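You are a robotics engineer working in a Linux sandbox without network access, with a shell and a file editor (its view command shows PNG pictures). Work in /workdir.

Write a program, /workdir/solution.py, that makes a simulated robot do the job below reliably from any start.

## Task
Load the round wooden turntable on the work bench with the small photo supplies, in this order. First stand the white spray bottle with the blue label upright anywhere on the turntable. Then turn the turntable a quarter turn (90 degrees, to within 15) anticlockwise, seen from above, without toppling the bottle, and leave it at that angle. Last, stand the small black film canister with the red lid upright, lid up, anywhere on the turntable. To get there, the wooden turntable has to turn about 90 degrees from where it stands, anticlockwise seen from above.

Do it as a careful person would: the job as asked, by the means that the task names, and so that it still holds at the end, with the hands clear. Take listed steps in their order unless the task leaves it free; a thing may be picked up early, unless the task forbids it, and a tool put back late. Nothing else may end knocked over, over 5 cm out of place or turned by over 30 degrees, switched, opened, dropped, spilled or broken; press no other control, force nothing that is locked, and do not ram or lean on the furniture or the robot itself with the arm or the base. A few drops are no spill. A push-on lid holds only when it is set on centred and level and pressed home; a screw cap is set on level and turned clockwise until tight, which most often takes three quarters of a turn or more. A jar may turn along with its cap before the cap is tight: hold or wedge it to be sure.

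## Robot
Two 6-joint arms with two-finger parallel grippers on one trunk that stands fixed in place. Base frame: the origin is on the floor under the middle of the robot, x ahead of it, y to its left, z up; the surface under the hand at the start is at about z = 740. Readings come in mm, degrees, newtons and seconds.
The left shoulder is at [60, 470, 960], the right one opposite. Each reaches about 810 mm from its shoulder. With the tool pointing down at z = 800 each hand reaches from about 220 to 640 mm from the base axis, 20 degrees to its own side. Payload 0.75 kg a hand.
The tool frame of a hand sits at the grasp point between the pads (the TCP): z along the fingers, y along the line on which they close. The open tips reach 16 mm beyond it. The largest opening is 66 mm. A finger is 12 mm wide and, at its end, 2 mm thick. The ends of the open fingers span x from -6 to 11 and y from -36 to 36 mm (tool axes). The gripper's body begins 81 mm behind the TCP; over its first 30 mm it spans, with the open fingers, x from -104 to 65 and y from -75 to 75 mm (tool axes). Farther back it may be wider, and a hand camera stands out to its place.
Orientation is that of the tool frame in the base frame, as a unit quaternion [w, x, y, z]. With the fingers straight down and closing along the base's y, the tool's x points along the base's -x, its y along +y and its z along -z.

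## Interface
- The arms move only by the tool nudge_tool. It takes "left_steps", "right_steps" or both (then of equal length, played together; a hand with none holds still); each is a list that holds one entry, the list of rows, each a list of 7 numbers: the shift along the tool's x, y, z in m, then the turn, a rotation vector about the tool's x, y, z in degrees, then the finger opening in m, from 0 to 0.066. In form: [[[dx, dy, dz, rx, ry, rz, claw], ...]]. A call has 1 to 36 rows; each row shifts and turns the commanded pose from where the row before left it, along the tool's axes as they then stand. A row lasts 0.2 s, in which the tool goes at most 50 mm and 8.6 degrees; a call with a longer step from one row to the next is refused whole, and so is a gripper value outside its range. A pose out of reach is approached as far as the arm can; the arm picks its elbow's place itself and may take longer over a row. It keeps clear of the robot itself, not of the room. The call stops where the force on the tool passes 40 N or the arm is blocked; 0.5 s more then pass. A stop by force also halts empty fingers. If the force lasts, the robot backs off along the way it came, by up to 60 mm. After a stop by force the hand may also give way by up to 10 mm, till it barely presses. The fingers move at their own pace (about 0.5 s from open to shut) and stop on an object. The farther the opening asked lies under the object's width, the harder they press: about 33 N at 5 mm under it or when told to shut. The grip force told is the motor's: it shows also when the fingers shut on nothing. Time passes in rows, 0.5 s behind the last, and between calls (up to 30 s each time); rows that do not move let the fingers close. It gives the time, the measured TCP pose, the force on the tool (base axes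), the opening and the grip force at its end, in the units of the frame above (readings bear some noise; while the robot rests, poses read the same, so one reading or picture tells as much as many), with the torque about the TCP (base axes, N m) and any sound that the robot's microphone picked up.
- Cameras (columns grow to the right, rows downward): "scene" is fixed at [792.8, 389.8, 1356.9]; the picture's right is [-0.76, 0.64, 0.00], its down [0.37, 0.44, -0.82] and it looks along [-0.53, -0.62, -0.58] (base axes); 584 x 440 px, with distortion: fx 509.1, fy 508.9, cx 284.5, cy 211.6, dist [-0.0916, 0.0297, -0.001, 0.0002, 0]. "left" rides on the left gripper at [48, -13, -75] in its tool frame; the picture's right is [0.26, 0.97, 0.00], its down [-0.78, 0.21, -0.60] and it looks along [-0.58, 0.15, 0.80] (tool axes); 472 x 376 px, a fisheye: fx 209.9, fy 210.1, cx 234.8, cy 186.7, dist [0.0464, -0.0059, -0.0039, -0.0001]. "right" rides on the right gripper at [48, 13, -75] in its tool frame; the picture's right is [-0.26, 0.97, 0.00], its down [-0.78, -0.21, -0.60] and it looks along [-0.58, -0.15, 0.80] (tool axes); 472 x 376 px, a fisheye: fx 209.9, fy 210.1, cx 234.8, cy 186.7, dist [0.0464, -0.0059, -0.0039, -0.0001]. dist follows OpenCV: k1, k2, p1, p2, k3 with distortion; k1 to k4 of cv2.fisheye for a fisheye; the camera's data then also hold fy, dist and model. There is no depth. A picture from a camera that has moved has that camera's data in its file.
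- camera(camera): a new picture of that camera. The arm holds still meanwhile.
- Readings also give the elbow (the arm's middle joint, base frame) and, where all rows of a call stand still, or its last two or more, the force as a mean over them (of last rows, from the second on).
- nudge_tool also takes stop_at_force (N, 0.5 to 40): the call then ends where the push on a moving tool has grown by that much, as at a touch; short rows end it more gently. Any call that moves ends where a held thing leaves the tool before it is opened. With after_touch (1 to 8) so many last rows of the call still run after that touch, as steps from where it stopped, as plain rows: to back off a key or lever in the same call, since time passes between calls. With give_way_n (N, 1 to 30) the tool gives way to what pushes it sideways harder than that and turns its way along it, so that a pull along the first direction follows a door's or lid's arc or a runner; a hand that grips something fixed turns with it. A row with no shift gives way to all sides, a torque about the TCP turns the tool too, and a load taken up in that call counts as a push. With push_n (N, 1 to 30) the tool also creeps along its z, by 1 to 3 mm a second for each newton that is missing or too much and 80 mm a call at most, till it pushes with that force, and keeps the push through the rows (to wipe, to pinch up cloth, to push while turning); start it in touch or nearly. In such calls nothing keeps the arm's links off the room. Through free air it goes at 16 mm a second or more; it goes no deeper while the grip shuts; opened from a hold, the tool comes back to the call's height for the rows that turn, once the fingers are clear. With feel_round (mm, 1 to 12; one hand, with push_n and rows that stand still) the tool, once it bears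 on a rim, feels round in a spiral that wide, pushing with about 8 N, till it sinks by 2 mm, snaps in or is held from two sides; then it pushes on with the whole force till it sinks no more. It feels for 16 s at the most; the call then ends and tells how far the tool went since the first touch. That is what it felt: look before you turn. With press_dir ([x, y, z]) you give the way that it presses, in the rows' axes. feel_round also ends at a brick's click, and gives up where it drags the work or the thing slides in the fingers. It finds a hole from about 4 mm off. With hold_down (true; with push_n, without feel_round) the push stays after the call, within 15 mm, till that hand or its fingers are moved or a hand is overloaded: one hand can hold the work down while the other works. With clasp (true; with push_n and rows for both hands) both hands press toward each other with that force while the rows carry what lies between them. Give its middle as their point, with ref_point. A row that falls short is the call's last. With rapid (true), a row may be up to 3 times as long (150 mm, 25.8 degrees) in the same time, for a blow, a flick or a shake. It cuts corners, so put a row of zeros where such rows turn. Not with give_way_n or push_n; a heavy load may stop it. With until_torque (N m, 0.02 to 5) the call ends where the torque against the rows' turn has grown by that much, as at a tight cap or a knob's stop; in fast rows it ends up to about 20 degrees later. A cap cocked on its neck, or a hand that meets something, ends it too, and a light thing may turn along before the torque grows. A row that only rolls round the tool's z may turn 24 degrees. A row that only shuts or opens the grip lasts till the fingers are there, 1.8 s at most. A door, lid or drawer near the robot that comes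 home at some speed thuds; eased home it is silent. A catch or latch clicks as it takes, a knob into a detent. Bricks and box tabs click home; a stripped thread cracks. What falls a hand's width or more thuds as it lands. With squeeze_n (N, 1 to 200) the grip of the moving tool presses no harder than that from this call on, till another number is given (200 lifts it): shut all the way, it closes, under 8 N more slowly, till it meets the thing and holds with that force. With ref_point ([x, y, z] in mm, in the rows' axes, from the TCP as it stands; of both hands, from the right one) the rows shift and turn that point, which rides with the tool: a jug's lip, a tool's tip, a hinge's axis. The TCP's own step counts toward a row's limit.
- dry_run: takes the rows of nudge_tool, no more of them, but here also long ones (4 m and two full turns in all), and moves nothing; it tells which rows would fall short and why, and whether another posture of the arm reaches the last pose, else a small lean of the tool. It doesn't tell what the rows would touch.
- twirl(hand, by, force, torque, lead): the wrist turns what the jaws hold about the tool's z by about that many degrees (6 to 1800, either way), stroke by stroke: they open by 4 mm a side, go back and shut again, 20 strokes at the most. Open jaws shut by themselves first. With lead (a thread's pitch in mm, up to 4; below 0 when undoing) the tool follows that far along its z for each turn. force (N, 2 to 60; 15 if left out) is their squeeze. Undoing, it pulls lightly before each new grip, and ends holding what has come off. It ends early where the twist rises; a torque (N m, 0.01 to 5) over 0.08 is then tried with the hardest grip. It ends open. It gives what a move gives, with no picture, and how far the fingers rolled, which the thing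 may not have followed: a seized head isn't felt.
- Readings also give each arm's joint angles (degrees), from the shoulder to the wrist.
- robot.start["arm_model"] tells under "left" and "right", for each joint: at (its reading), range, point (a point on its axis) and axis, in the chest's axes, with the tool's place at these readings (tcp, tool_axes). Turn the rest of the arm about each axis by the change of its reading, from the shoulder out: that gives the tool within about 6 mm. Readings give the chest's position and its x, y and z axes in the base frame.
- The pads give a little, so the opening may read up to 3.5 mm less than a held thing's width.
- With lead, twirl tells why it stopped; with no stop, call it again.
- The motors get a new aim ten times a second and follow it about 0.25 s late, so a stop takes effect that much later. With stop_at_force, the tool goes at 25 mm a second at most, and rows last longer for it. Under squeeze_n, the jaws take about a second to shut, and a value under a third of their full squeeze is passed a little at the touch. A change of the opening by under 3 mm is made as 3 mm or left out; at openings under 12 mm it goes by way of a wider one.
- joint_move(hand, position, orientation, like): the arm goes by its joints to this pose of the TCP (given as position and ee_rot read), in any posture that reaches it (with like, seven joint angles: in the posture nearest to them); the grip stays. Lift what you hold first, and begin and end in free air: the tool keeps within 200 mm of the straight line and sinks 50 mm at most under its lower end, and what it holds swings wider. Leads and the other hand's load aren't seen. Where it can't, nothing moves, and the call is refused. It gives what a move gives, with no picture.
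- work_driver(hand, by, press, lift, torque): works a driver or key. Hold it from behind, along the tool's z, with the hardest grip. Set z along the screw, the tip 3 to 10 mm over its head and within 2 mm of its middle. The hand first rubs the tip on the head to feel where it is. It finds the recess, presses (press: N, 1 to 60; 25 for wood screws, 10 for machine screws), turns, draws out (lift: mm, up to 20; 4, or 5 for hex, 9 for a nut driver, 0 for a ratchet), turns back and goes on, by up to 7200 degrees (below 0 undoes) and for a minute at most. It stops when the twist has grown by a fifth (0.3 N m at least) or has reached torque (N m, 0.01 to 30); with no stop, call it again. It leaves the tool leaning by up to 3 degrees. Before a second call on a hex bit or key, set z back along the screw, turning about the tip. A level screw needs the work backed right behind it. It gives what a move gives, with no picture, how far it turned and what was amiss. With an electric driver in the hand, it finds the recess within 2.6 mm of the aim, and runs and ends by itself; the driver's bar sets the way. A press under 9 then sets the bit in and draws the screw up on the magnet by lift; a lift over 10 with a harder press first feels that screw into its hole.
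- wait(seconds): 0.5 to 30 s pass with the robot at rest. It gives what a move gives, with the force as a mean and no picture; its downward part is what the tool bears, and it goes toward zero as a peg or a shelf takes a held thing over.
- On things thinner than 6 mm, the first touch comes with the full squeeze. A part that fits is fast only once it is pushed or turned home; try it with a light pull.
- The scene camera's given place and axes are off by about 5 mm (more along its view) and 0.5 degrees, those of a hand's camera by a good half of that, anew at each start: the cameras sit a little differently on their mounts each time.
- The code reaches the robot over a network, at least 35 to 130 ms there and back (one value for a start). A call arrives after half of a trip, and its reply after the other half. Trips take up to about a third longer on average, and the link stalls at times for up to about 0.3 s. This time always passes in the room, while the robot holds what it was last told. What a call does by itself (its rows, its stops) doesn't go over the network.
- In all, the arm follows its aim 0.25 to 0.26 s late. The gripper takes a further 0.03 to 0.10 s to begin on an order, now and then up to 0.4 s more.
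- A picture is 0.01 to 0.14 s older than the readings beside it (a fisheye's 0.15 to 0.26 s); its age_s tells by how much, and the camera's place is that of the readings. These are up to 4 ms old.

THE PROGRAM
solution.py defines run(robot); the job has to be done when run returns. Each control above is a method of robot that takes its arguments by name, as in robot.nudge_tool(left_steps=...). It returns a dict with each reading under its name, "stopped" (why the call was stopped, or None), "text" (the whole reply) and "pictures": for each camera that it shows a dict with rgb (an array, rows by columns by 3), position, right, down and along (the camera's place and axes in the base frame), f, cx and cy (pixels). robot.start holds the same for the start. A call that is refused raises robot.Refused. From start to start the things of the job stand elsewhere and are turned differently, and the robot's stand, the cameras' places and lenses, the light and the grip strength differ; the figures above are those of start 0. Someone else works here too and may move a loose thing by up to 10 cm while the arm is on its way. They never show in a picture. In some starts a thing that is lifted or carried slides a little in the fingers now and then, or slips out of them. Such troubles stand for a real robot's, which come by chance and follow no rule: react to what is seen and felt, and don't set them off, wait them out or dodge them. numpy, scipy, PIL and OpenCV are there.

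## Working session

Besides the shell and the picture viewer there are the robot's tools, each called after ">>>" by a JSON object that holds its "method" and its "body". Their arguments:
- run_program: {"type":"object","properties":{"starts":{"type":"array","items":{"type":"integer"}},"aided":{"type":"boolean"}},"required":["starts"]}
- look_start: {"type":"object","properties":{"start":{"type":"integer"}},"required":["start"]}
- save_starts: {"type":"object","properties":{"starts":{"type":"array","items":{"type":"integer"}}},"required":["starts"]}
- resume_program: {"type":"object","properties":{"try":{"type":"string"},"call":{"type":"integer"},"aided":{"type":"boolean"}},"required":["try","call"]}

Start 0 reads:
clock: 0.0
left_position: [354.1, -0.4, 966.2]
left_ee_rot: [-0.004, 0.001, 1.0, 0.007]
left_ft_force: [-0.2, -0.4, 0.2]
left_torque: [-0.03, -0.02, -0.01]
left_opening: 66.1
left_grip_force: 0.1
left_joint angles: [58.0, 47.7, 0.0, 33.1, 0.0, 100.2, 57.9]
left_elbow: [198.9, 247.8, 1118.2]
right_position: [326.6, -366.9, 1008.2]
right_ee_rot: [-0.003, -0.001, 1.0, 0.0]
right_ft_force: [0.2, 0.1, 0.0]
right_torque: [0.0, -0.01, -0.02]
right_opening: 66.1
right_grip_force: 0.1
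right_joint angles: [21.0, -12.6, 0.0, 113.7, 0.2, 79.3, 20.9]
right_elbow: [52.8, -472.8, 1266.1]
chest position: [-0.0, 0.3, 960.2]
chest axes: [[1.0, 0.0, 0.0], [0.0, 1.0, 0.0], [0.0, 0.0, 1.0]]
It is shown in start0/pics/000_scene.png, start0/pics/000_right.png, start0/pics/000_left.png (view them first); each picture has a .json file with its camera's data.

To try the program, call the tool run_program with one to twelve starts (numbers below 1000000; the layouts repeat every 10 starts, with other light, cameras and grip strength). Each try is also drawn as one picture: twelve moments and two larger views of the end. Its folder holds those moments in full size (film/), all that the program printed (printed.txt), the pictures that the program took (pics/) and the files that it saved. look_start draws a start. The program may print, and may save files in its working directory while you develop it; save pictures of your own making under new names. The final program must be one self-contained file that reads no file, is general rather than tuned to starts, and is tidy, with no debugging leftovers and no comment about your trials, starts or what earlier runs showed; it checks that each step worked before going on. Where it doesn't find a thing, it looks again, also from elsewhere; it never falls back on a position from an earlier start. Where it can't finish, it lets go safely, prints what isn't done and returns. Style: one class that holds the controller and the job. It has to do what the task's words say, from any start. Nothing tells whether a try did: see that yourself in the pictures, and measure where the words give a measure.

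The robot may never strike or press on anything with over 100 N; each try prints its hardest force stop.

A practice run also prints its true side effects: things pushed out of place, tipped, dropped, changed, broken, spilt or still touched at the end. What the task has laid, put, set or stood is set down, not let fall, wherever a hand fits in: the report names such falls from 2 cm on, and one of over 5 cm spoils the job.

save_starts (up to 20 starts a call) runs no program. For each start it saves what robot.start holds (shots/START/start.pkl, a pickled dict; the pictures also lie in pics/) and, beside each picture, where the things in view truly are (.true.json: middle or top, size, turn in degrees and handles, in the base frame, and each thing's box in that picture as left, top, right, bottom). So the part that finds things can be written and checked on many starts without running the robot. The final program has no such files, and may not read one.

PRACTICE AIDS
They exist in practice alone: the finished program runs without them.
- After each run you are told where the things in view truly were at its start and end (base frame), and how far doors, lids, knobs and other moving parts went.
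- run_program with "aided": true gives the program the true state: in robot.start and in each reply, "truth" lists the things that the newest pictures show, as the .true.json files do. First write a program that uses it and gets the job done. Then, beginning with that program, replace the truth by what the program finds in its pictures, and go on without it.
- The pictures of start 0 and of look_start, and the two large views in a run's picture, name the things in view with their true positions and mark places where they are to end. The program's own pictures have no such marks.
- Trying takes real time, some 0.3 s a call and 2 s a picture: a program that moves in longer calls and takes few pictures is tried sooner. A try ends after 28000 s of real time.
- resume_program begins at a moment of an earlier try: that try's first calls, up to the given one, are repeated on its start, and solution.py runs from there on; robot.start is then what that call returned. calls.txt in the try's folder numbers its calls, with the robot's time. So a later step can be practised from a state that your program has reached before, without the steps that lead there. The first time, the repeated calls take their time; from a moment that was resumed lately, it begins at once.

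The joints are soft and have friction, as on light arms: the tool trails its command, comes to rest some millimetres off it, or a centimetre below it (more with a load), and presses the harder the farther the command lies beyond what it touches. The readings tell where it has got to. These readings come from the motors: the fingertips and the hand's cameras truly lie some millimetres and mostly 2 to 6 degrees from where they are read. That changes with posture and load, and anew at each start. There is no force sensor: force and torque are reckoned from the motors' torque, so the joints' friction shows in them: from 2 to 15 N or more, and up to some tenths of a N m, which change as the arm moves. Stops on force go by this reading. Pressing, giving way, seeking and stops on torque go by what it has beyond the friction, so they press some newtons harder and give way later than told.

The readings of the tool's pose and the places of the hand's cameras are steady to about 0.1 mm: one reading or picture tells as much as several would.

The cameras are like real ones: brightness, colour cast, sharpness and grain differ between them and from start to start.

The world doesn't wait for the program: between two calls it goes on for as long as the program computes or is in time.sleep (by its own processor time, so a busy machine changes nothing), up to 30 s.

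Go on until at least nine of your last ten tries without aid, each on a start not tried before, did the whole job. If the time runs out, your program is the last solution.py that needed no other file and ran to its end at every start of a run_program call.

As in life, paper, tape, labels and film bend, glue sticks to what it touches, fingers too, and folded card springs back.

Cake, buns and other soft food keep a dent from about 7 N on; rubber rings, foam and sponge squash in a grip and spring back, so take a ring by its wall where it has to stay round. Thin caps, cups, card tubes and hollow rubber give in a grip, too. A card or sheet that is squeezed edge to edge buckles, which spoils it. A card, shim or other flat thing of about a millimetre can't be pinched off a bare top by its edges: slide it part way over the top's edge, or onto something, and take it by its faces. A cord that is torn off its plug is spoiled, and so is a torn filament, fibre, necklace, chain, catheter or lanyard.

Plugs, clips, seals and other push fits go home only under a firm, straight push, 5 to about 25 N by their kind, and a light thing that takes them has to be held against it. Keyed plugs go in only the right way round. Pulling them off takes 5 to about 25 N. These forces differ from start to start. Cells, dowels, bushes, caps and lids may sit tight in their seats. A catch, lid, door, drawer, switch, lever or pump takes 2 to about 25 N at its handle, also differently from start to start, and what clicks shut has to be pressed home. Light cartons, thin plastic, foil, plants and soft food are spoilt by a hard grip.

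```bash
cd /workdir; ls -laR . | head -50; cat start0/pics/*.json; nproc; python3 -c "import cv2, scipy, numpy; print(cv2.__version__, scipy.__version__, numpy.__version__)"; pip list 2>/dev/null
```

```text
.:
total 16
drwxr-xr-x  4 agent agent 4096 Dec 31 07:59 .
drwxr-xr-x 22 root  root  4096 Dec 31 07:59 ..
drwxr-xr-x  2 agent agent 4096 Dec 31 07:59 pics
drwxr-xr-x  3 agent agent 4096 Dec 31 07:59 start0

./pics:
total 8
drwxr-xr-x 2 agent agent 4096 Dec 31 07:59 .
drwxr-xr-x 4 agent agent 4096 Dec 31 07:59 ..

./start0:
total 12
drwxr-xr-x 3 agent agent 4096 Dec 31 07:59 .
drwxr-xr-x 4 agent agent 4096 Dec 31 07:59 ..
drwxr-xr-x 2 agent agent 4096 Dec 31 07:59 pics

./start0/pics:
total 856
drwxr-xr-x 2 agent agent   4096 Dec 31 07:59 .
drwxr-xr-x 3 agent agent   4096 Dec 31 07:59 ..
-rw-r--r-- 1 agent agent    272 Jan  1  1970 000_left.json
-rw-r--r-- 1 agent agent 209694 Jan  1  1970 000_left.png
-rw-r--r-- 1 agent agent    274 Jan  1  1970 000_right.json
-rw-r--r-- 1 agent agent 235760 Jan  1  1970 000_right.png
-rw-r--r-- 1 agent agent    271 Jan  1  1970 000_scene.json
-rw-r--r-- 1 agent agent 401854 Jan  1  1970 000_scene.png
{"position": [306.4, -14.2, 1040.7], "right": [-0.2542, 0.9671, 0.0148], "down": [0.7813, 0.1963, 0.5925], "along": [0.57, 0.1623, -0.8054], "f": 209.9, "cx": 234.8, "cy": 186.7, "fy": 210.1, "dist": [0.0464, -0.0059, -0.0039, -0.0001], "model": "fisheye", "age_s": 0.163}{"position": [278.5, -353.8, 1083.6], "right": [0.2559, 0.9667, -0.002], "down": [0.78, -0.2053, 0.5911], "along": [0.5711, -0.1528, -0.8066], "f": 209.9, "cx": 234.8, "cy": 186.7, "fy": 210.1, "dist": [0.0464, -0.0059, -0.0039, -0.0001], "model": "fisheye", "age_s": 0.247}{"position": [792.8, 389.8, 1356.9], "right": [-0.7644, 0.6448, 0.0], "down": [0.3712, 0.44, -0.8177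], "along": [-0.5272, -0.625, -0.5757], "f": 509.1, "cx": 284.5, "cy": 211.6, "fy": 508.9, "dist": [-0.0916, 0.0297, -0.001, 0.0002, 0], "model": "radial", "age_s": 0.108}2
4.12.0 1.16.1 2.3.5
```

View /workdir/start0/pics/000_scene.png

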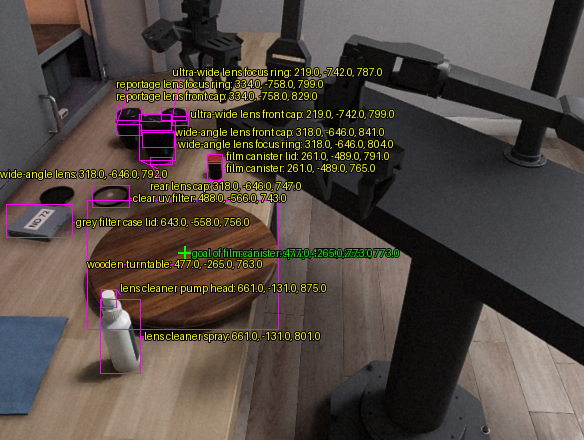

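View /workdir/start0/pics/000_right.png

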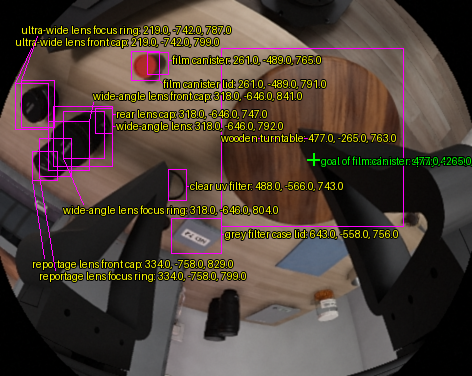

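View /workdir/start0/pics/000_left.png

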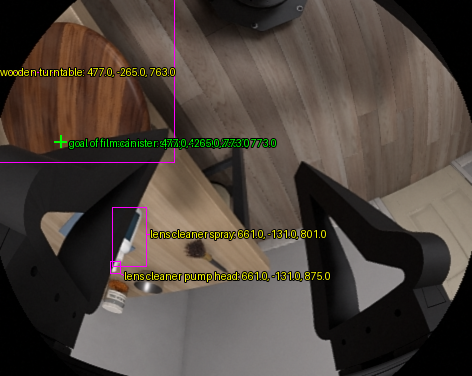

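>>> {"method": "save_starts", "body": {"starts": [0,1,2,3,4,5,6,7,8,9,10,11,12,13,14,15,16,17,18,19]}}

```text
shots/0: start.pkl, pics/000_scene.true.json, pics/000_right.true.json, pics/000_left.true.json
shots/1: start.pkl, pics/000_scene.true.json, pics/000_right.true.json, pics/000_left.true.json
shots/2: start.pkl, pics/000_scene.true.json, pics/000_right.true.json, pics/000_left.true.json
shots/3: start.pkl, pics/000_scene.true.json, pics/000_right.true.json, pics/000_left.true.json
shots/4: start.pkl, pics/000_scene.true.json, pics/000_right.true.json, pics/000_left.true.json
shots/5: start.pkl, pics/000_scene.true.json, pics/000_right.true.json, pics/000_left.true.json
shots/6: start.pkl, pics/000_scene.true.json, pics/000_right.true.json, pics/000_left.true.json
shots/7: start.pkl, pics/000_scene.true.json, pics/000_right.true.json, pics/000_left.true.json
shots/8: start.pkl, pics/000_scene.true.json, pics/000_right.true.json, pics/000_left.true.json
shots/9: start.pkl, pics/000_scene.true.json, pics/000_right.true.json, pics/000_left.true.json
shots/10: start.pkl, pics/000_scene.true.json, pics/000_right.true.json, pics/000_left.true.json
shots/11: start.pkl, pics/000_scene.true.json, pics/000_right.true.json, pics/000_left.true.json
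shots/12: start.pkl, pics/000_scene.true.json, pics/000_right.true.json, pics/000_left.true.json
shots/13: start.pkl, pics/000_scene.true.json, pics/000_right.true.json, pics/000_left.true.json
shots/14: start.pkl, pics/000_scene.true.json, pics/000_right.true.json, pics/000_left.true.json
shots/15: start.pkl, pics/000_scene.true.json, pics/000_right.true.json, pics/000_left.true.json
shots/16: start.pkl, pics/000_scene.true.json, pics/000_right.true.json, pics/000_left.true.json
shots/17: start.pkl, pics/000_scene.true.json, pics/000_right.true.json, pics/000_left.true.json
shots/18: start.pkl, pics/000_scene.true.json, pics/000_right.true.json, pics/000_left.true.json
shots/19: start.pkl, pics/000_scene.true.json, pics/000_right.true.json, pics/000_left.true.json
```

```bash
cd /workdir; ls shots/0 shots/0/pics; cat shots/0/pics/000_scene.true.json; python3 -c "
import pickle
d=pickle.load(open('shots/0/start.pkl','rb'))
for k,v in d.items():
    if k=='pictures':
        for c,p in v.items(): print(c,{a:(b.shape if a=='rgb' else b) for a,b in p.items()})
    else: print(k,':',v)
"
```

```text
shots/0:
pics
start.pkl

shots/0/pics:
000_left.json
000_left.png
000_left.true.json
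000_right.json
000_right.png
000_right.true.json
000_scene.json
000_scene.png
000_scene.true.json
{"time_s": 0.0, "things": [{"name": "lens cleaner spray", "centre": [661.0, -131.0, 801.0], "size": [40.0, 40.0, 122.0], "yaw": -32.0, "tilt": 0, "foot_top_z": [740.0, 862.0], "box": [100, 299, 140, 373]}, {"name": "turntable platter", "top": [477.0, -265.0, 773.0], "size": [300.0, 300.0], "yaw": -135.0}, {"name": "wooden turntable", "centre": [477.0, -265.0, 763.0], "handles": [[360.0, -148.0, 763.0]], "moves": "turns", "axis": [0.0, 0.0, 1.0], "pivot": [477.0, -265.0, 751.0], "now": -0.0, "shut_open": [0.0, 360.0], "box": [87, 200, 278, 329]}, {"name": "film canister", "centre": [261.0, -489.0, 765.0], "size": [31.0, 31.0, 49.0], "yaw": -135.0, "tilt": 0, "foot_top_z": [740.0, 789.0], "box": [207, 161, 222, 180]}, {"name": "film canister lid", "centre": [261.0, -489.0, 791.0], "size": [34.0, 34.0, 3.0], "yaw": -135.0, "tilt": 0, "foot_top_z": [789.0, 792.0], "box": [207, 154, 222, 163]}, {"name": "wide-angle lens front cap", "centre": [318.0, -646.0, 841.0], "size": [74.0, 74.0, 8.0], "yaw": -115.0, "tilt": 0, "foot_top_z": [836.0, 845.0], "box": [139, 114, 171, 130]}, {"name": "wide-angle lens focus ring", "centre": [318.0, -646.0, 804.0], "handles": [[318.0, -646.0, 804.0]], "moves": "turns", "axis": [0.0, 0.0, -1.0], "pivot": [318.0, -646.0, 804.0], "now": 0.0, "shut_open": [0.0, 120.0], "box": [142, 132, 174, 147]}, {"name": "lens cleaner pump head", "centre": [661.0, -131.0, 875.0], "handles": [[661.0, -131.0, 883.0]], "moves": "slides", "axis": [0.0, 0.0, -1.0], "now": -0.0, "shut_open": [0.0, 5.0], "box": [101, 289, 116, 307]}, {"name": "wide-angle lens", "centre": [318.0, -646.0, 792.0], "size": [78.0, 78.0, 94.0], "yaw": -115.0, "tilt": 0, "foot_top_z": [744.0, 839.0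], "box": [139, 121, 175, 160]}, {"name": "clear uv filter", "centre": [488.0, -566.0, 743.0], "size": [79.0, 77.0, 7.0], "yaw": -125.0, "tilt": 0, "foot_top_z": [740.0, 747.0], "box": [92, 185, 129, 207]}, {"name": "rear lens cap", "centre": [318.0, -646.0, 747.0], "size": [53.0, 52.0, 14.0], "yaw": -115.0, "tilt": 180, "foot_top_z": [740.0, 754.0], "box": [150, 157, 172, 164]}, {"name": "reportage lens front cap", "centre": [334.0, -758.0, 829.0], "size": [60.0, 60.0, 8.0], "yaw": -127.0, "tilt": 0, "foot_top_z": [824.0, 833.0], "box": [116, 107, 141, 120]}, {"name": "ultra-wide lens front cap", "centre": [219.0, -742.0, 799.0], "size": [64.0, 64.0, 8.0], "yaw": -160.0, "tilt": 0, "foot_top_z": [795.0, 803.0], "box": [161, 107, 186, 120]}, {"name": "reportage lens focus ring", "centre": [334.0, -758.0, 799.0], "handles": [[334.0, -758.0, 799.0]], "moves": "turns", "axis": [0.0, 0.0, -1.0], "pivot": [334.0, -758.0, 799.0], "now": 0.0, "shut_open": [0.0, 120.0], "box": [116, 124, 141, 135]}, {"name": "grey filter case lid", "centre": [643.0, -558.0, 756.0], "handles": [[611.0, -519.0, 756.0]], "moves": "turns", "axis": [0.78, 0.63, 0.0], "pivot": [674.0, -596.0, 755.0], "now": -0.0, "shut_open": [0.0, 125.0], "box": [6, 204, 72, 237]}, {"name": "ultra-wide lens focus ring", "centre": [219.0, -742.0, 787.0], "handles": [[219.0, -742.0, 787.0]], "moves": "turns", "axis": [0.0, 0.0, -1.0], "pivot": [219.0, -742.0, 787.0], "now": 0.0, "shut_open": [0.0, 120.0], "box": [172, 116, 188, 125]}]}stopped : None
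text : clock: 0.0
left_position: [354.1, -0.4, 966.2]
left_ee_rot: [-0.004, 0.001, 1.0, 0.007]
left_ft_force: [-0.2, -0.4, 0.2]
left_torque: [-0.03, -0.02, -0.01]
left_opening: 66.1
left_grip_force: 0.1
left_joint angles: [58.0, 47.7, 0.0, 33.1, 0.0, 100.2, 57.9]
left_elbow: [198.9, 247.8, 1118.2]
right_position: [326.6, -366.9, 1008.2]
right_ee_rot: [-0.003, -0.001, 1.0, 0.0]
right_ft_force: [0.2, 0.1, 0.0]
right_torque: [0.0, -0.01, -0.02]
right_opening: 66.1
right_grip_force: 0.1
right_joint angles: [21.0, -12.6, 0.0, 113.7, 0.2, 79.3, 20.9]
right_elbow: [52.8, -472.8, 1266.1]
chest position: [-0.0, 0.3, 960.2]
chest axes: [[1.0, 0.0, 0.0], [0.0, 1.0, 0.0], [0.0, 0.0, 1.0]]
clock : 0.0
left_position : [354.1, -0.4, 966.2]
left_ee_rot : [-0.004, 0.001, 1.0, 0.007]
left_ft_force : [-0.2, -0.4, 0.2]
left_torque : [-0.03, -0.02, -0.01]
left_opening : 66.1
left_grip_force : 0.1
left_joint angles : [58.0, 47.7, 0.0, 33.1, 0.0, 100.2, 57.9]
left_elbow : [198.9, 247.8, 1118.2]
right_position : [326.6, -366.9, 1008.2]
right_ee_rot : [-0.003, -0.001, 1.0, 0.0]
right_ft_force : [0.2, 0.1, 0.0]
right_torque : [0.0, -0.01, -0.02]
right_opening : 66.1
right_grip_force : 0.1
right_joint angles : [21.0, -12.6, 0.0, 113.7, 0.2, 79.3, 20.9]
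right_elbow : [52.8, -472.8, 1266.1]
chest position : [-0.0, 0.3, 960.2]
chest axes : [[1.0, 0.0, 0.0], [0.0, 1.0, 0.0], [0.0, 0.0, 1.0]]
scene {'position': array([ 792.8,  389.8, 1356.9]), 'right': array([-0.7644,  0.6448,  0.    ]), 'down': array([ 0.3712,  0.44  , -0.8177]), 'along': array([-0.5272, -0.625 , -0.5757]), 'f': 509.1, 'cx': 284.5, 'cy': 211.6, 'fy': 508.9, 'dist': array([-0.0916,  0.0297, -0.001 ,  0.0002,  0.    ]), 'model': 'radial', 'age_s': 0.108, 'rgb': (440, 584, 3)}
right {'position': array([ 278.5, -353.8, 1083.6]), 'right': array([ 0.2559,  0.9667, -0.002 ]), 'down': array([ 0.78  , -0.2053,  0.5911]), 'along': array([ 0.5711, -0.1528, -0.8066]), 'f': 209.9, 'cx': 234.8, 'cy': 186.7, 'fy': 210.1, 'dist': array([ 0.0464, -0.0059, -0.0039, -0.0001]), 'model': 'fisheye', 'age_s': 0.247, 'rgb': (376, 472, 3)}
left {'position': array([ 306.4,  -14.2, 1040.7]), 'right': array([-0.2542,  0.9671,  0.0148]), 'down': array([0.7813, 0.1963, 0.5925]), 'along': array([ 0.57  ,  0.1623, -0.8054]), 'f': 209.9, 'cx': 234.8, 'cy': 186.7, 'fy': 210.1, 'dist': array([ 0.0464, -0.0059, -0.0039, -0.0001]), 'model': 'fisheye', 'age_s': 0.163, 'rgb': (376, 472, 3)}
arm_model : {'left': {'at': [57.99, 47.71, 0.0, 33.06, 0.04, 100.16, 57.89], 'range': [[-175.0, 175.0], [-104.0, 70.0], [0.0, 0.0], [2.0, 178.0], [-175.0, 175.0], [-105.0, 126.0], [-175.0, 175.0]], 'point': [[60.0, 470.0, -48.1], [60.0, 470.0, 0.0], [60.0, 470.0, 0.0], [198.9, 247.8, 157.8], [303.5, 80.4, 189.9], [355.8, -3.3, 205.9], [354.9, -1.8, 101.2]], 'axis': [[0.0, 0.0, -1.0], [0.848, 0.5301, 0.0], [0.0, 0.0, 0.0], [0.848, 0.5301, 0.0], [-0.5232, 0.837, -0.1603], [0.848, 0.53, -0.0008], [0.0093, -0.0135, 0.9999]], 'slides': [False, False, False, False, False, False, False], 'tcp': [354.1, -0.6, 6.2],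 'tool_axes': [[-1.0, 0.001, 0.0086], [0.0011, 0.9999, 0.0135], [-0.0085, 0.0135, -0.9999]]}, 'right': {'at': [21.04, -12.6, 0.0, 113.71, 0.18, 79.3, 20.9], 'range': [[-175.0, 175.0], [-104.0, 70.0], [0.0, 0.0], [2.0, 178.0], [-175.0, 175.0], [-105.0, 126.0], [-175.0, 175.0]], 'point': [[60.0, -470.0, -48.0], [60.0, -470.0, 0.0], [60.0, -470.0, 0.0], [53.2, -472.6, 305.8], [236.3, -402.2, 267.2], [327.9, -367.0, 248.0], [327.1, -366.9, 143.2]], 'axis': [[0.0, 0.0, 1.0], [-0.359, 0.9334, 0.0], [0.0, 0.0, 0.0], [-0.359, 0.9334, 0.0], [0.9159, 0.3522, -0.1926], [-0.3584, 0.9336, 0.0031], [-0.0077, 0.0003, -1.0]], 'slides': [False, False, False, False, False, False, False], 'tcp': [326.5, -366.9, 48.2], 'tool_axes': [[-1.0, -0.0009, 0.0069], [-0.0009, 1.0, 0.0003], [-0.0069, 0.0003, -1.0]]}}
```

```bash
cd /workdir; mkdir -p dev; cat > dev/mont.py <<'E'
import pickle, numpy as np, cv2, sys
def load(s): return pickle.load(open(f'/workdir/shots/{s}/start.pkl','rb'))
def mont(ims, n):
    h=max(i.shape[0] for i in ims); w=max(i.shape[1] for i in ims)
    rows=(len(ims)+n-1)//n
    o=np.zeros((rows*h,n*w,3),np.uint8)
    for k,i in enumerate(ims):
        if i.ndim==2: i=np.dstack([i]*3)
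        o[k//n*h:k//n*h+i.shape[0],k%n*w:k%n*w+i.shape[1]]=i
    return o
def save(p,im): cv2.imwrite(p,im[...,::-1])
if __name__=='__main__':
    for cam in ['scene','left','right']:
      for a,r in (('a',range(0,6)),('b',range(6,12)),('c',range(12,18))):
        ims=[]
        for s in r:
            im=load(s)['pictures'][cam]['rgb'].copy()
            cv2.putText(im,str(s),(5,25),0,0.8,(255,255,0),2); ims.append(im)
        save(f'/workdir/dev/m_{cam}_{a}.png',mont(ims,3))
E
python3 dev/mont.py
```

```text
(no output)
```

View /workdir/dev/m_scene_a.png

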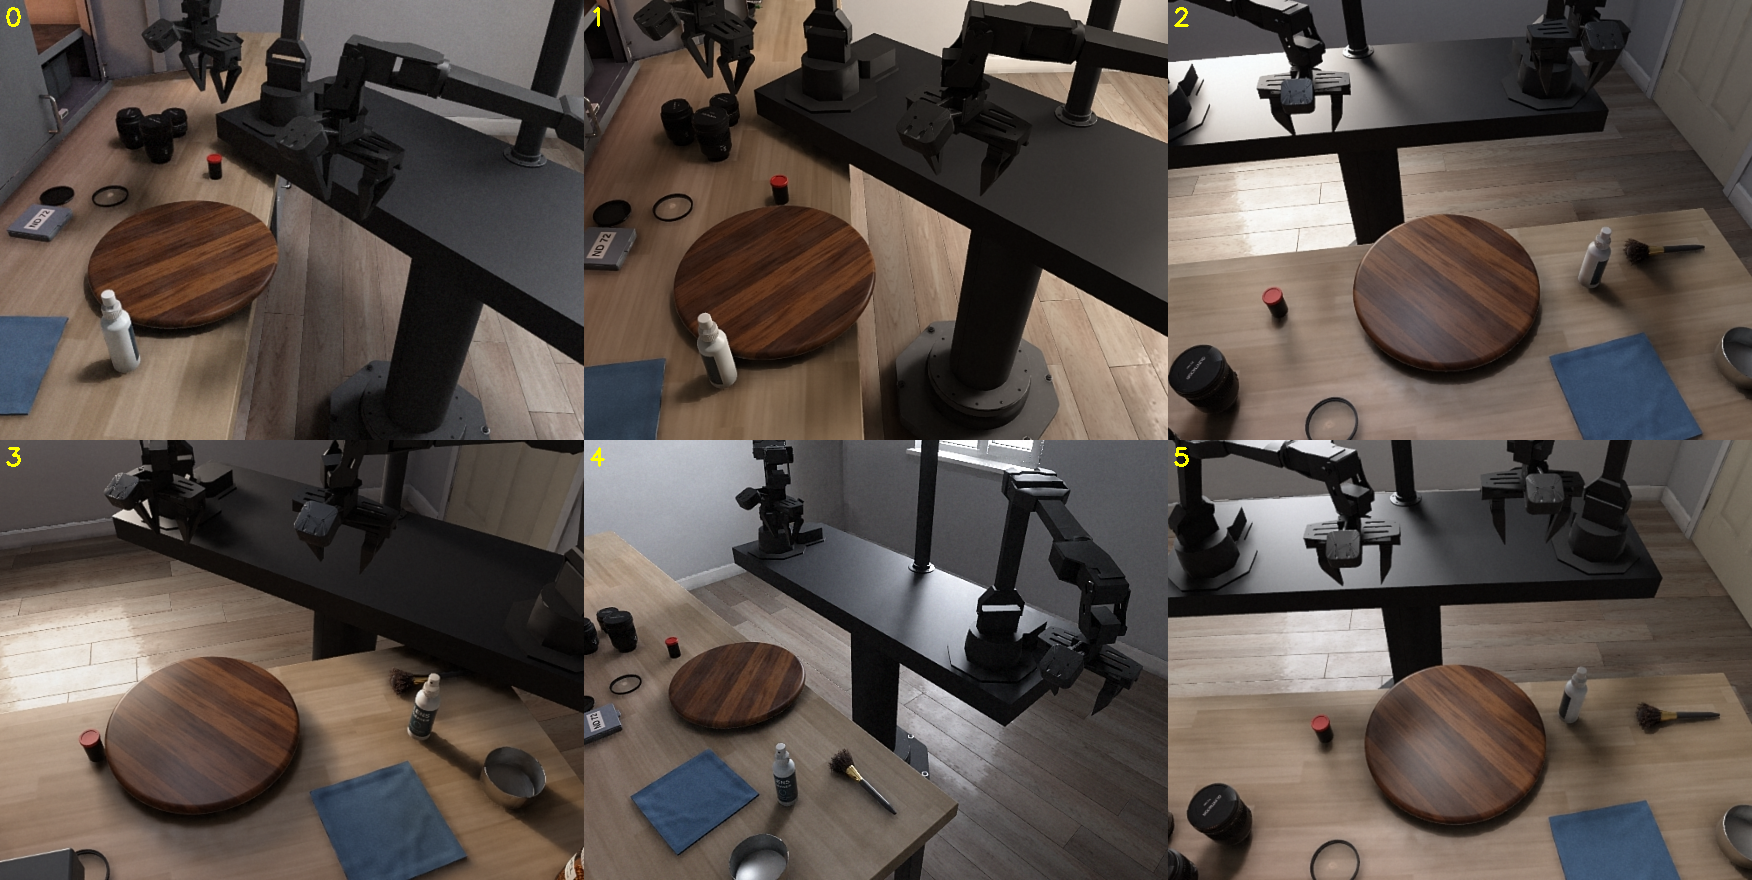

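View /workdir/dev/m_scene_b.png

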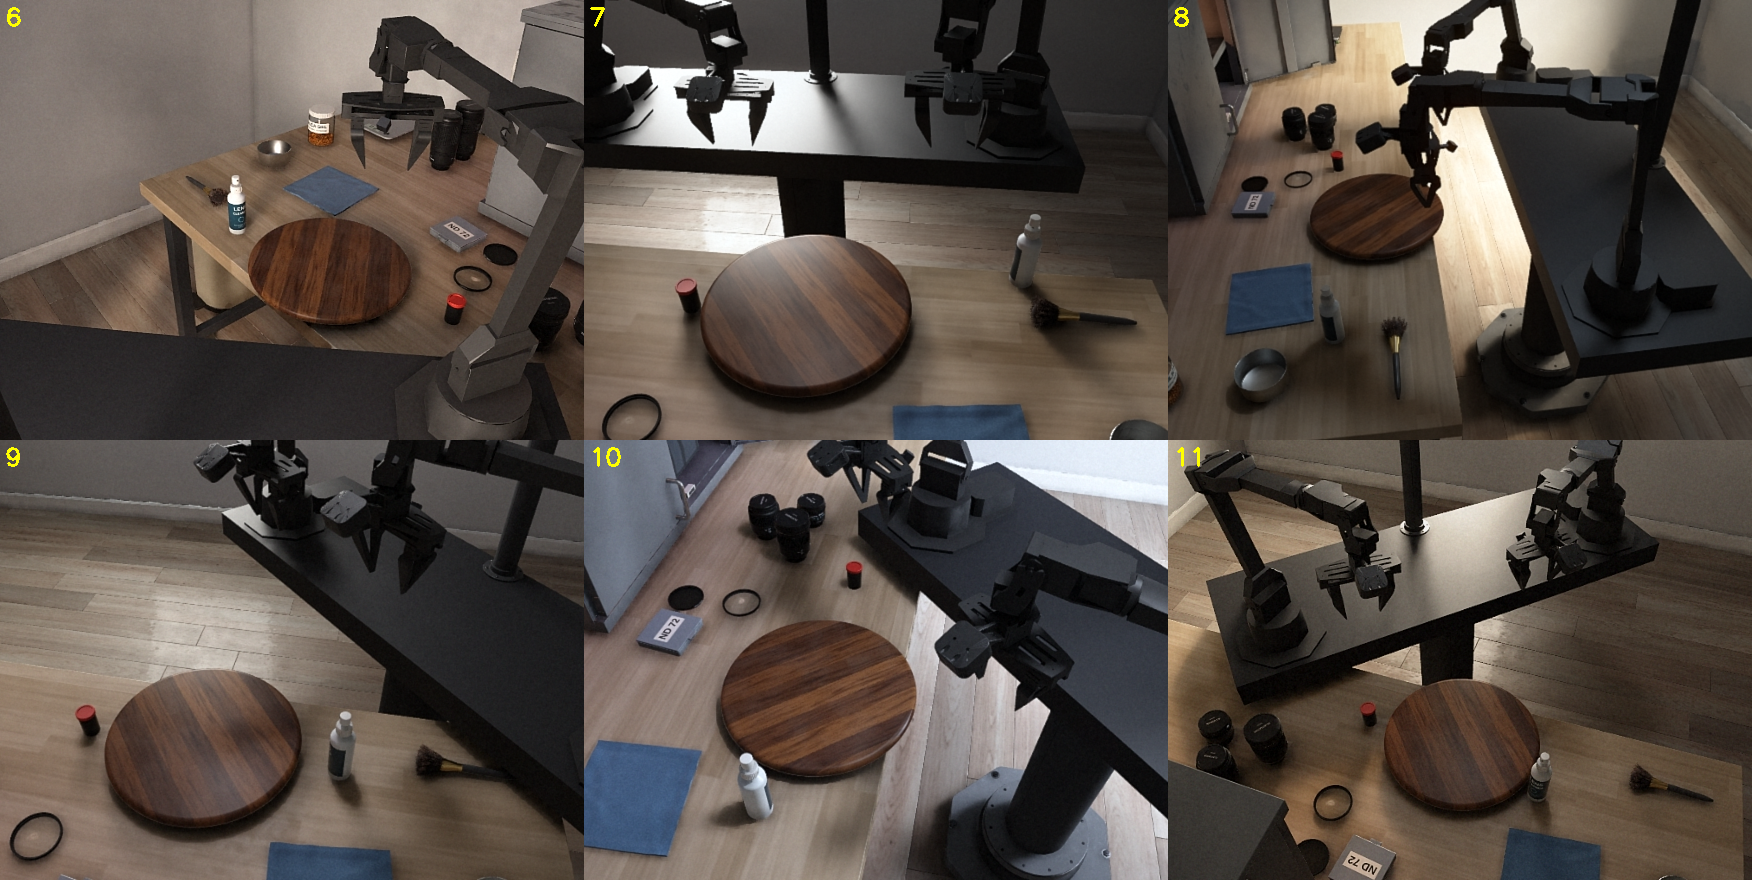

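```bash
cd /workdir; cat > dev/tab.py <<'E'
import json,sys,pickle,numpy as np
for s in map(int,sys.argv[1:]):
    th={}
    for c in ('scene','left','right'):
        for t in json.load(open(f'shots/{s}/pics/000_{c}.true.json'))['things']: th.setdefault(t['name'],t).setdefault('cams',[]).append(c[0])
    d=pickle.load(open(f'shots/{s}/start.pkl','rb'))
    g=lambda n,k:th.get(n,{}).get(k)
    print(s,'TT',g('turntable platter','top'),g('turntable platter','size'),g('turntable platter','yaw'),'B',g('lens cleaner spray','centre'),g('lens cleaner spray','size'),g('lens cleaner spray','foot_top_z'),g('lens cleaner spray','cams'),'C',g('film canister','centre'),g('film canister','size'),g('film canister','cams'))
    print('    L',d['left_position'],'R',d['right_position'],'cam',d['pictures']['scene']['position'],d['chest position'], d['arm_model']['left']['point'][1], d['pictures']['scene']['rgb'].shape, d['pictures']['left']['rgb'].shape)
E
python3 dev/tab.py $(seq 0 19)
```

```text
0 TT [477.0, -265.0, 773.0] [300.0, 300.0] -135.0 B [661.0, -131.0, 801.0] [40.0, 40.0, 122.0] [740.0, 862.0] ['s', 'l', 'r'] C [261.0, -489.0, 765.0] [31.0, 31.0, 49.0] ['s', 'l', 'r']
    L [354.1, -0.4, 966.2] R [326.6, -366.9, 1008.2] cam [ 792.8  389.8 1356.9] [-0.0, 0.3, 960.2] [60.0, 470.0, 0.0] (440, 584, 3) (376, 472, 3)
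1 TT [477.0, -194.0, 773.0] [300.0, 300.0] -135.0 B [655.0, -112.0, 801.0] [40.0, 40.0, 122.0] [740.0, 862.0] ['s', 'l', 'r'] C [327.0, -352.0, 765.0] [31.0, 31.0, 49.0] ['s', 'l', 'r']
    L [349.4, 59.5, 1024.2] R [413.8, -350.0, 1049.3] cam [ 844.1  351.3 1462.3] [0.1, -0.2, 960.2] [60.0, 470.0, 0.0] (440, 584, 3) (376, 472, 3)
2 TT [575.0, 150.0, 773.0] [300.0, 300.0] -90.0 B [592.0, 420.0, 801.0] [40.0, 40.0, 122.0] [740.0, 862.0] ['s', 'l', 'r'] C [580.0, -155.0, 765.0] [31.0, 31.0, 49.0] ['s', 'l', 'r']
    L [430.3, 371.0, 1066.4] R [348.1, -61.0, 967.8] cam [1056.8   89.9 1454.2] [0.0, -0.0, 960.0] [60.0, 470.0, 0.0] (440, 584, 3) (376, 472, 3)
3 TT [548.0, -18.0, 773.0] [300.0, 300.0] -45.0 B [346.0, 307.0, 801.0] [40.0, 40.0, 122.0] [740.0, 862.0] ['s', 'l', 'r'] C [684.0, -147.0, 765.0] [31.0, 31.0, 49.0] ['s', 'l', 'r']
    L [334.6, 116.3, 1028.2] R [366.0, -202.1, 999.5] cam [ 950.7  403.1 1463.8] [0.1, -0.0, 960.0] [60.0, 470.0, 0.0] (440, 584, 3) (376, 472, 3)
4 TT [525.0, 50.0, 773.0] [300.0, 300.0] -90.0 B [628.0, 420.0, 801.0] [40.0, 40.0, 122.0] [740.0, 862.0] ['s', 'l', 'r'] C [590.0, -200.0, 765.0] [31.0, 31.0, 49.0] ['s', 'l', 'r']
    L [272.4, 758.8, 999.0] R [284.1, -56.3, 1051.2] cam [ 898.7  937.6 1466.2] [0.0, -0.2, 959.9] [60.0, 470.0, 0.0] (440, 584, 3) (376, 472, 3)
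5 TT [525.0, 100.0, 773.0] [300.0, 300.0] -90.0 B [479.0, 327.0, 801.0] [40.0, 40.0, 122.0] [740.0, 862.0] ['s', 'l', 'r'] C [502.0, -150.0, 765.0] [31.0, 31.0, 49.0] ['s', 'l', 'r']
    L [350.1, 229.2, 1079.0] R [349.1, -58.0, 1001.6] cam [ 971.    84.3 1503.6] [-0.1, 0.0, 960.1] [60.0, 470.0, 0.0] (440, 584, 3) (376, 472, 3)
6 TT [477.0, -265.0, 773.0] [300.0, 300.0] -135.0 B [613.0, -49.0, 801.0] [40.0, 40.0, 122.0] [740.0, 862.0] ['s', 'l', 'r'] C [363.0, -505.0, 765.0] [31.0, 31.0, 49.0] ['s', 'l', 'r']
    L [400.8, 590.8, 983.5] R [354.3, -343.3, 1079.8] cam [-427.7 -255.1 1477.2] [0.0, -0.1, 960.2] [60.0, 470.0, 0.0] (440, 584, 3) (376, 472, 3)
7 TT [525.0, 100.0, 773.0] [300.0, 300.0] -90.0 B [414.0, 458.0, 801.0] [40.0, 40.0, 122.0] [740.0, 862.0] ['s', 'l', 'r'] C [530.0, -97.0, 765.0] [31.0, 31.0, 49.0] ['s', 'l', 'r']
    L [397.0, 315.1, 1007.8] R [350.3, -46.4, 967.3] cam [1095.   261.5 1399.1] [0.0, -0.0, 960.0] [60.0, 470.0, 0.0] (440, 584, 3) (376, 472, 3)
8 TT [525.0, 50.0, 773.0] [300.0, 300.0] -90.0 B [621.0, 424.0, 801.0] [40.0, 40.0, 122.0] [740.0, 862.0] ['s', 'l', 'r'] C [633.0, -200.0, 765.0] [31.0, 31.0, 49.0] ['s', 'l', 'r']
    L [424.2, 338.3, 1031.0] R [346.6, -70.2, 967.1] cam [ 482.8 1176.1 1635.1] [0.1, 0.0, 959.8] [60.0, 470.0, 0.0] (440, 584, 3) (376, 472, 3)
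9 TT [548.0, -18.0, 773.0] [300.0, 300.0] -45.0 B [387.0, 157.0, 801.0] [40.0, 40.0, 122.0] [740.0, 862.0] ['s', 'l', 'r'] C [703.0, -165.0, 765.0] [31.0, 31.0, 49.0] ['s', 'l', 'r']
    L [274.8, 93.9, 1057.6] R [323.5, -143.9, 1063.1] cam [ 751.6  523.8 1464.7] [-0.0, 0.1, 960.0] [60.0, 470.0, 0.0] (440, 584, 3) (376, 472, 3)
10 TT [477.0, -265.0, 773.0] [300.0, 300.0] -135.0 B [661.0, -131.0, 801.0] [40.0, 40.0, 122.0] [740.0, 862.0] ['s', 'l', 'r'] C [261.0, -489.0, 765.0] [31.0, 31.0, 49.0] ['s', 'l', 'r']
    L [354.0, 6.7, 966.1] R [284.8, -382.4, 1003.0] cam [ 749.   270.9 1514.1] [-0.1, 0.1, 959.9] [60.0, 470.0, 0.0] (440, 584, 3) (376, 472, 3)
11 TT [477.0, -194.0, 773.0] [300.0, 300.0] -135.0 B [655.0, -112.0, 801.0] [40.0, 40.0, 122.0] [740.0, 862.0] ['s', 'l', 'r'] C [327.0, -352.0, 765.0] [31.0, 31.0, 49.0] ['s', 'l', 'r']
    L [351.6, 48.9, 1022.4] R [302.0, -323.7, 1058.8] cam [1082.2 -513.5 1761.6] [-0.1, -0.0, 959.9] [60.0, 470.0, 0.0] (440, 584, 3) (376, 472, 3)
12 TT [575.0, 150.0, 773.0] [300.0, 300.0] -90.0 B [592.0, 420.0, 801.0] [40.0, 40.0, 122.0] [740.0, 862.0] ['s', 'l', 'r'] C [580.0, -155.0, 765.0] [31.0, 31.0, 49.0] ['s', 'l', 'r']
    L [348.5, 341.9, 1086.8] R [351.7, -36.2, 967.3] cam [ 906.4  335.8 1576.6] [0.0, 0.1, 960.0] [60.0, 470.0, 0.0] (440, 584, 3) (376, 472, 3)
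13 TT [548.0, -18.0, 773.0] [300.0, 300.0] -45.0 B [346.0, 307.0, 801.0] [40.0, 40.0, 122.0] [740.0, 862.0] ['s', 'l', 'r'] C [684.0, -147.0, 765.0] [31.0, 31.0, 49.0] ['s', 'l', 'r']
    L [379.8, 174.7, 997.5] R [325.9, -138.4, 1000.4] cam [ 777.7 -322.3 1670. ] [0.1, 0.0, 960.1] [60.0, 470.0, 0.0] (440, 584, 3) (376, 472, 3)
14 TT [525.0, 50.0, 773.0] [300.0, 300.0] -90.0 B [628.0, 420.0, 801.0] [40.0, 40.0, 122.0] [740.0, 862.0] ['s', 'l', 'r'] C [590.0, -200.0, 765.0] [31.0, 31.0, 49.0] ['s', 'l', 'r']
    L [311.9, 168.5, 1096.1] R [345.5, -75.8, 992.3] cam [1031.5 -212.4 1403.5] [-0.0, 0.1, 960.0] [60.0, 470.0, 0.0] (440, 584, 3) (376, 472, 3)
15 TT [525.0, 100.0, 773.0] [300.0, 300.0] -90.0 B [479.0, 327.0, 801.0] [40.0, 40.0, 122.0] [740.0, 862.0] ['s', 'l', 'r'] C [502.0, -150.0, 765.0] [31.0, 31.0, 49.0] ['s', 'l', 'r']
    L [385.1, 285.3, 1089.1] R [342.5, -87.8, 968.4] cam [ 896.8  112.9 1577.2] [0.1, 0.1, 960.0] [60.0, 470.0, 0.0] (440, 584, 3) (376, 472, 3)
16 TT [477.0, -265.0, 773.0] [300.0, 300.0] -135.0 B [613.0, -49.0, 801.0] [40.0, 40.0, 122.0] [740.0, 862.0] ['s', 'l', 'r'] C [363.0, -505.0, 765.0] [31.0, 31.0, 49.0] ['s', 'l', 'r']
    L [400.2, 590.7, 958.3] R [345.4, -346.6, 1019.7] cam [1166.   154.8 1598. ] [-0.0, 0.2, 960.2] [60.0, 470.0, 0.0] (440, 584, 3) (376, 472, 3)
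17 TT [525.0, 100.0, 773.0] [300.0, 300.0] -90.0 B [414.0, 458.0, 801.0] [40.0, 40.0, 122.0] [740.0, 862.0] ['s', 'l', 'r'] C [530.0, -97.0, 765.0] [31.0, 31.0, 49.0] ['s', 'l', 'r']
    L [419.8, 409.8, 1011.7] R [285.6, -50.0, 1042.1] cam [ 904.5   99.6 1618.7] [0.1, 0.3, 960.1] [60.0, 470.0, 0.0] (440, 584, 3) (376, 472, 3)
18 TT [525.0, 50.0, 773.0] [300.0, 300.0] -90.0 B [621.0, 424.0, 801.0] [40.0, 40.0, 122.0] [740.0, 862.0] ['s', 'l', 'r'] C [633.0, -200.0, 765.0] [31.0, 31.0, 49.0] ['s', 'l', 'r']
    L [268.9, 761.6, 999.7] R [342.7, -87.6, 968.2] cam [1072.5   13.4 1632.6] [-0.1, 0.1, 960.1] [60.0, 470.0, 0.0] (440, 584, 3) (376, 472, 3)
19 TT [548.0, -18.0, 773.0] [300.0, 300.0] -45.0 B [387.0, 157.0, 801.0] [40.0, 40.0, 122.0] [740.0, 862.0] ['s', 'l', 'r'] C [703.0, -165.0, 765.0] [31.0, 31.0, 49.0] ['s', 'l', 'r']
    L [279.5, 78.7, 1086.2] R [311.0, -169.4, 1093.5] cam [ 812.3  307.6 1594.8] [0.0, 0.1, 959.9] [60.0, 470.0, 0.0] (440, 584, 3) (376, 472, 3)
```

View /workdir/dev/m_left_a.png

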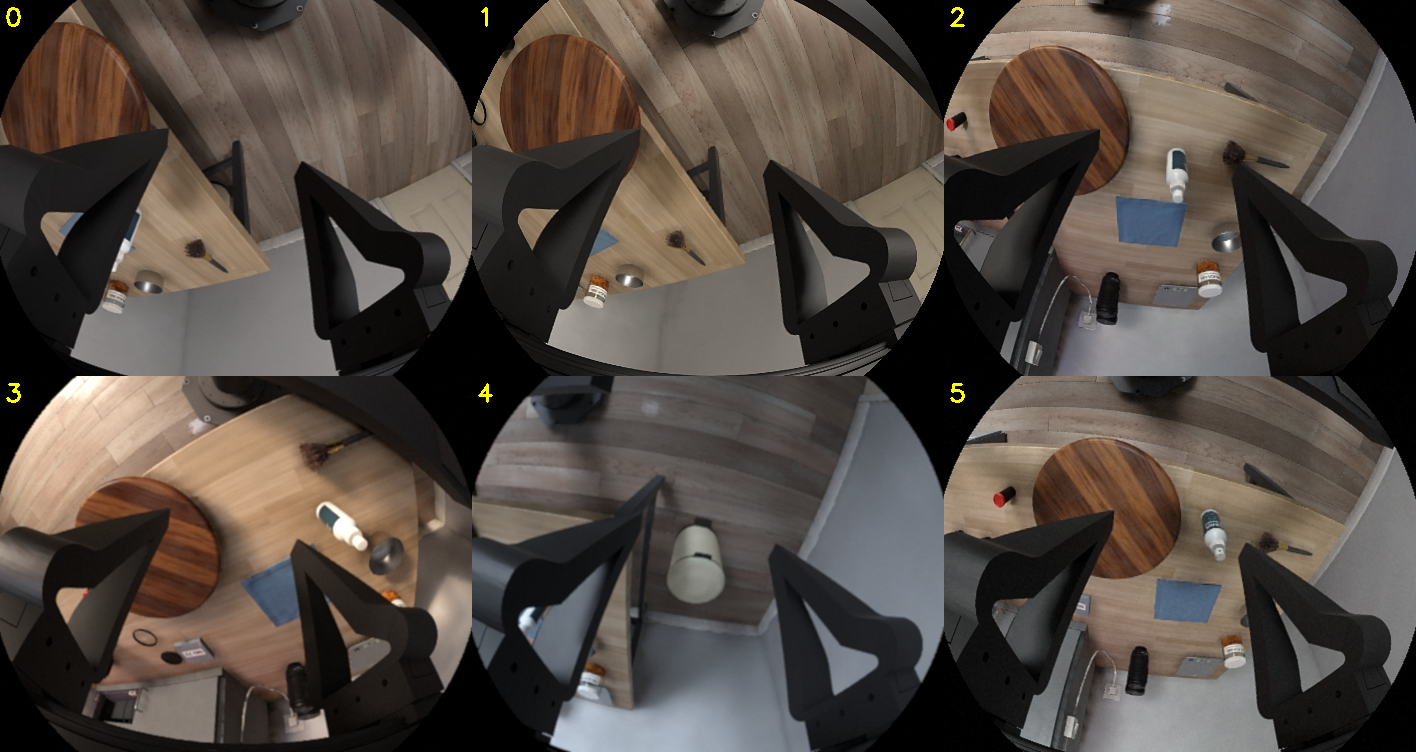

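```bash
cd /workdir; python3 - <<'E'
import json
for s in (4,):
    th={}
    for ss in (s,s+10):
      for c in ('scene','left','right'):
        for t in json.load(open(f'shots/{ss}/pics/000_{c}.true.json'))['things']: th.setdefault(t['name'],t)
    for n,t in th.items():
        t.pop('box',0); print(t)
E
```

```text
{'name': 'lens cleaner spray', 'centre': [628.0, 420.0, 801.0], 'size': [40.0, 40.0, 122.0], 'yaw': 126.0, 'tilt': 0, 'foot_top_z': [740.0, 862.0]}
{'name': 'turntable platter', 'top': [525.0, 50.0, 773.0], 'size': [300.0, 300.0], 'yaw': -90.0}
{'name': 'wooden turntable', 'centre': [525.0, 50.0, 763.0], 'handles': [[360.0, 50.0, 763.0]], 'moves': 'turns', 'axis': [0.0, 0.0, 1.0], 'pivot': [525.0, 50.0, 751.0], 'now': -0.0, 'shut_open': [0.0, 360.0]}
{'name': 'film canister', 'centre': [590.0, -200.0, 765.0], 'size': [31.0, 31.0, 49.0], 'yaw': -90.0, 'tilt': 0, 'foot_top_z': [740.0, 789.0]}
{'name': 'film canister lid', 'centre': [590.0, -200.0, 791.0], 'size': [34.0, 34.0, 3.0], 'yaw': -90.0, 'tilt': 0, 'foot_top_z': [789.0, 792.0]}
{'name': 'dust brush', 'centre': [500.0, 500.0, 756.0], 'size': [173.0, 31.0, 31.0], 'yaw': -90.0, 'tilt': 0, 'foot_top_z': [740.0, 771.0]}
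{'name': 'wide-angle lens front cap', 'centre': [682.0, -332.0, 841.0], 'size': [74.0, 74.0, 8.0], 'yaw': -70.0, 'tilt': 0, 'foot_top_z': [836.0, 845.0]}
```

```bash
cd /workdir; cat > dev/zoom.py <<'E'
import sys; sys.path.insert(0,'dev')
from mont import *
import json
ims=[]
for s in range(20):
    im=load(s)['pictures']['scene']['rgb']
    th={t['name']:t for t in json.load(open(f'shots/{s}/pics/000_scene.true.json'))['things']}
    b=th['lens cleaner spray']['box']; c=((b[0]+b[2])/2,(b[1]+b[3])/2-5)
    a=cv2.resize(cv2.getRectSubPix(im,(56,100),c),None,fx=3,fy=3,interpolation=cv2.INTER_CUBIC)
    b=th['film canister']['box']; c=((b[0]+b[2])/2,(b[1]+b[3])/2-3)
    a2=cv2.resize(cv2.getRectSubPix(im,(56,50),c),None,fx=3,fy=3,interpolation=cv2.INTER_CUBIC)
    ims.append(np.vstack([a,a2]))
save('dev/z.png',mont(ims,10))
E
python3 dev/zoom.py
```

```text
(no output)
```

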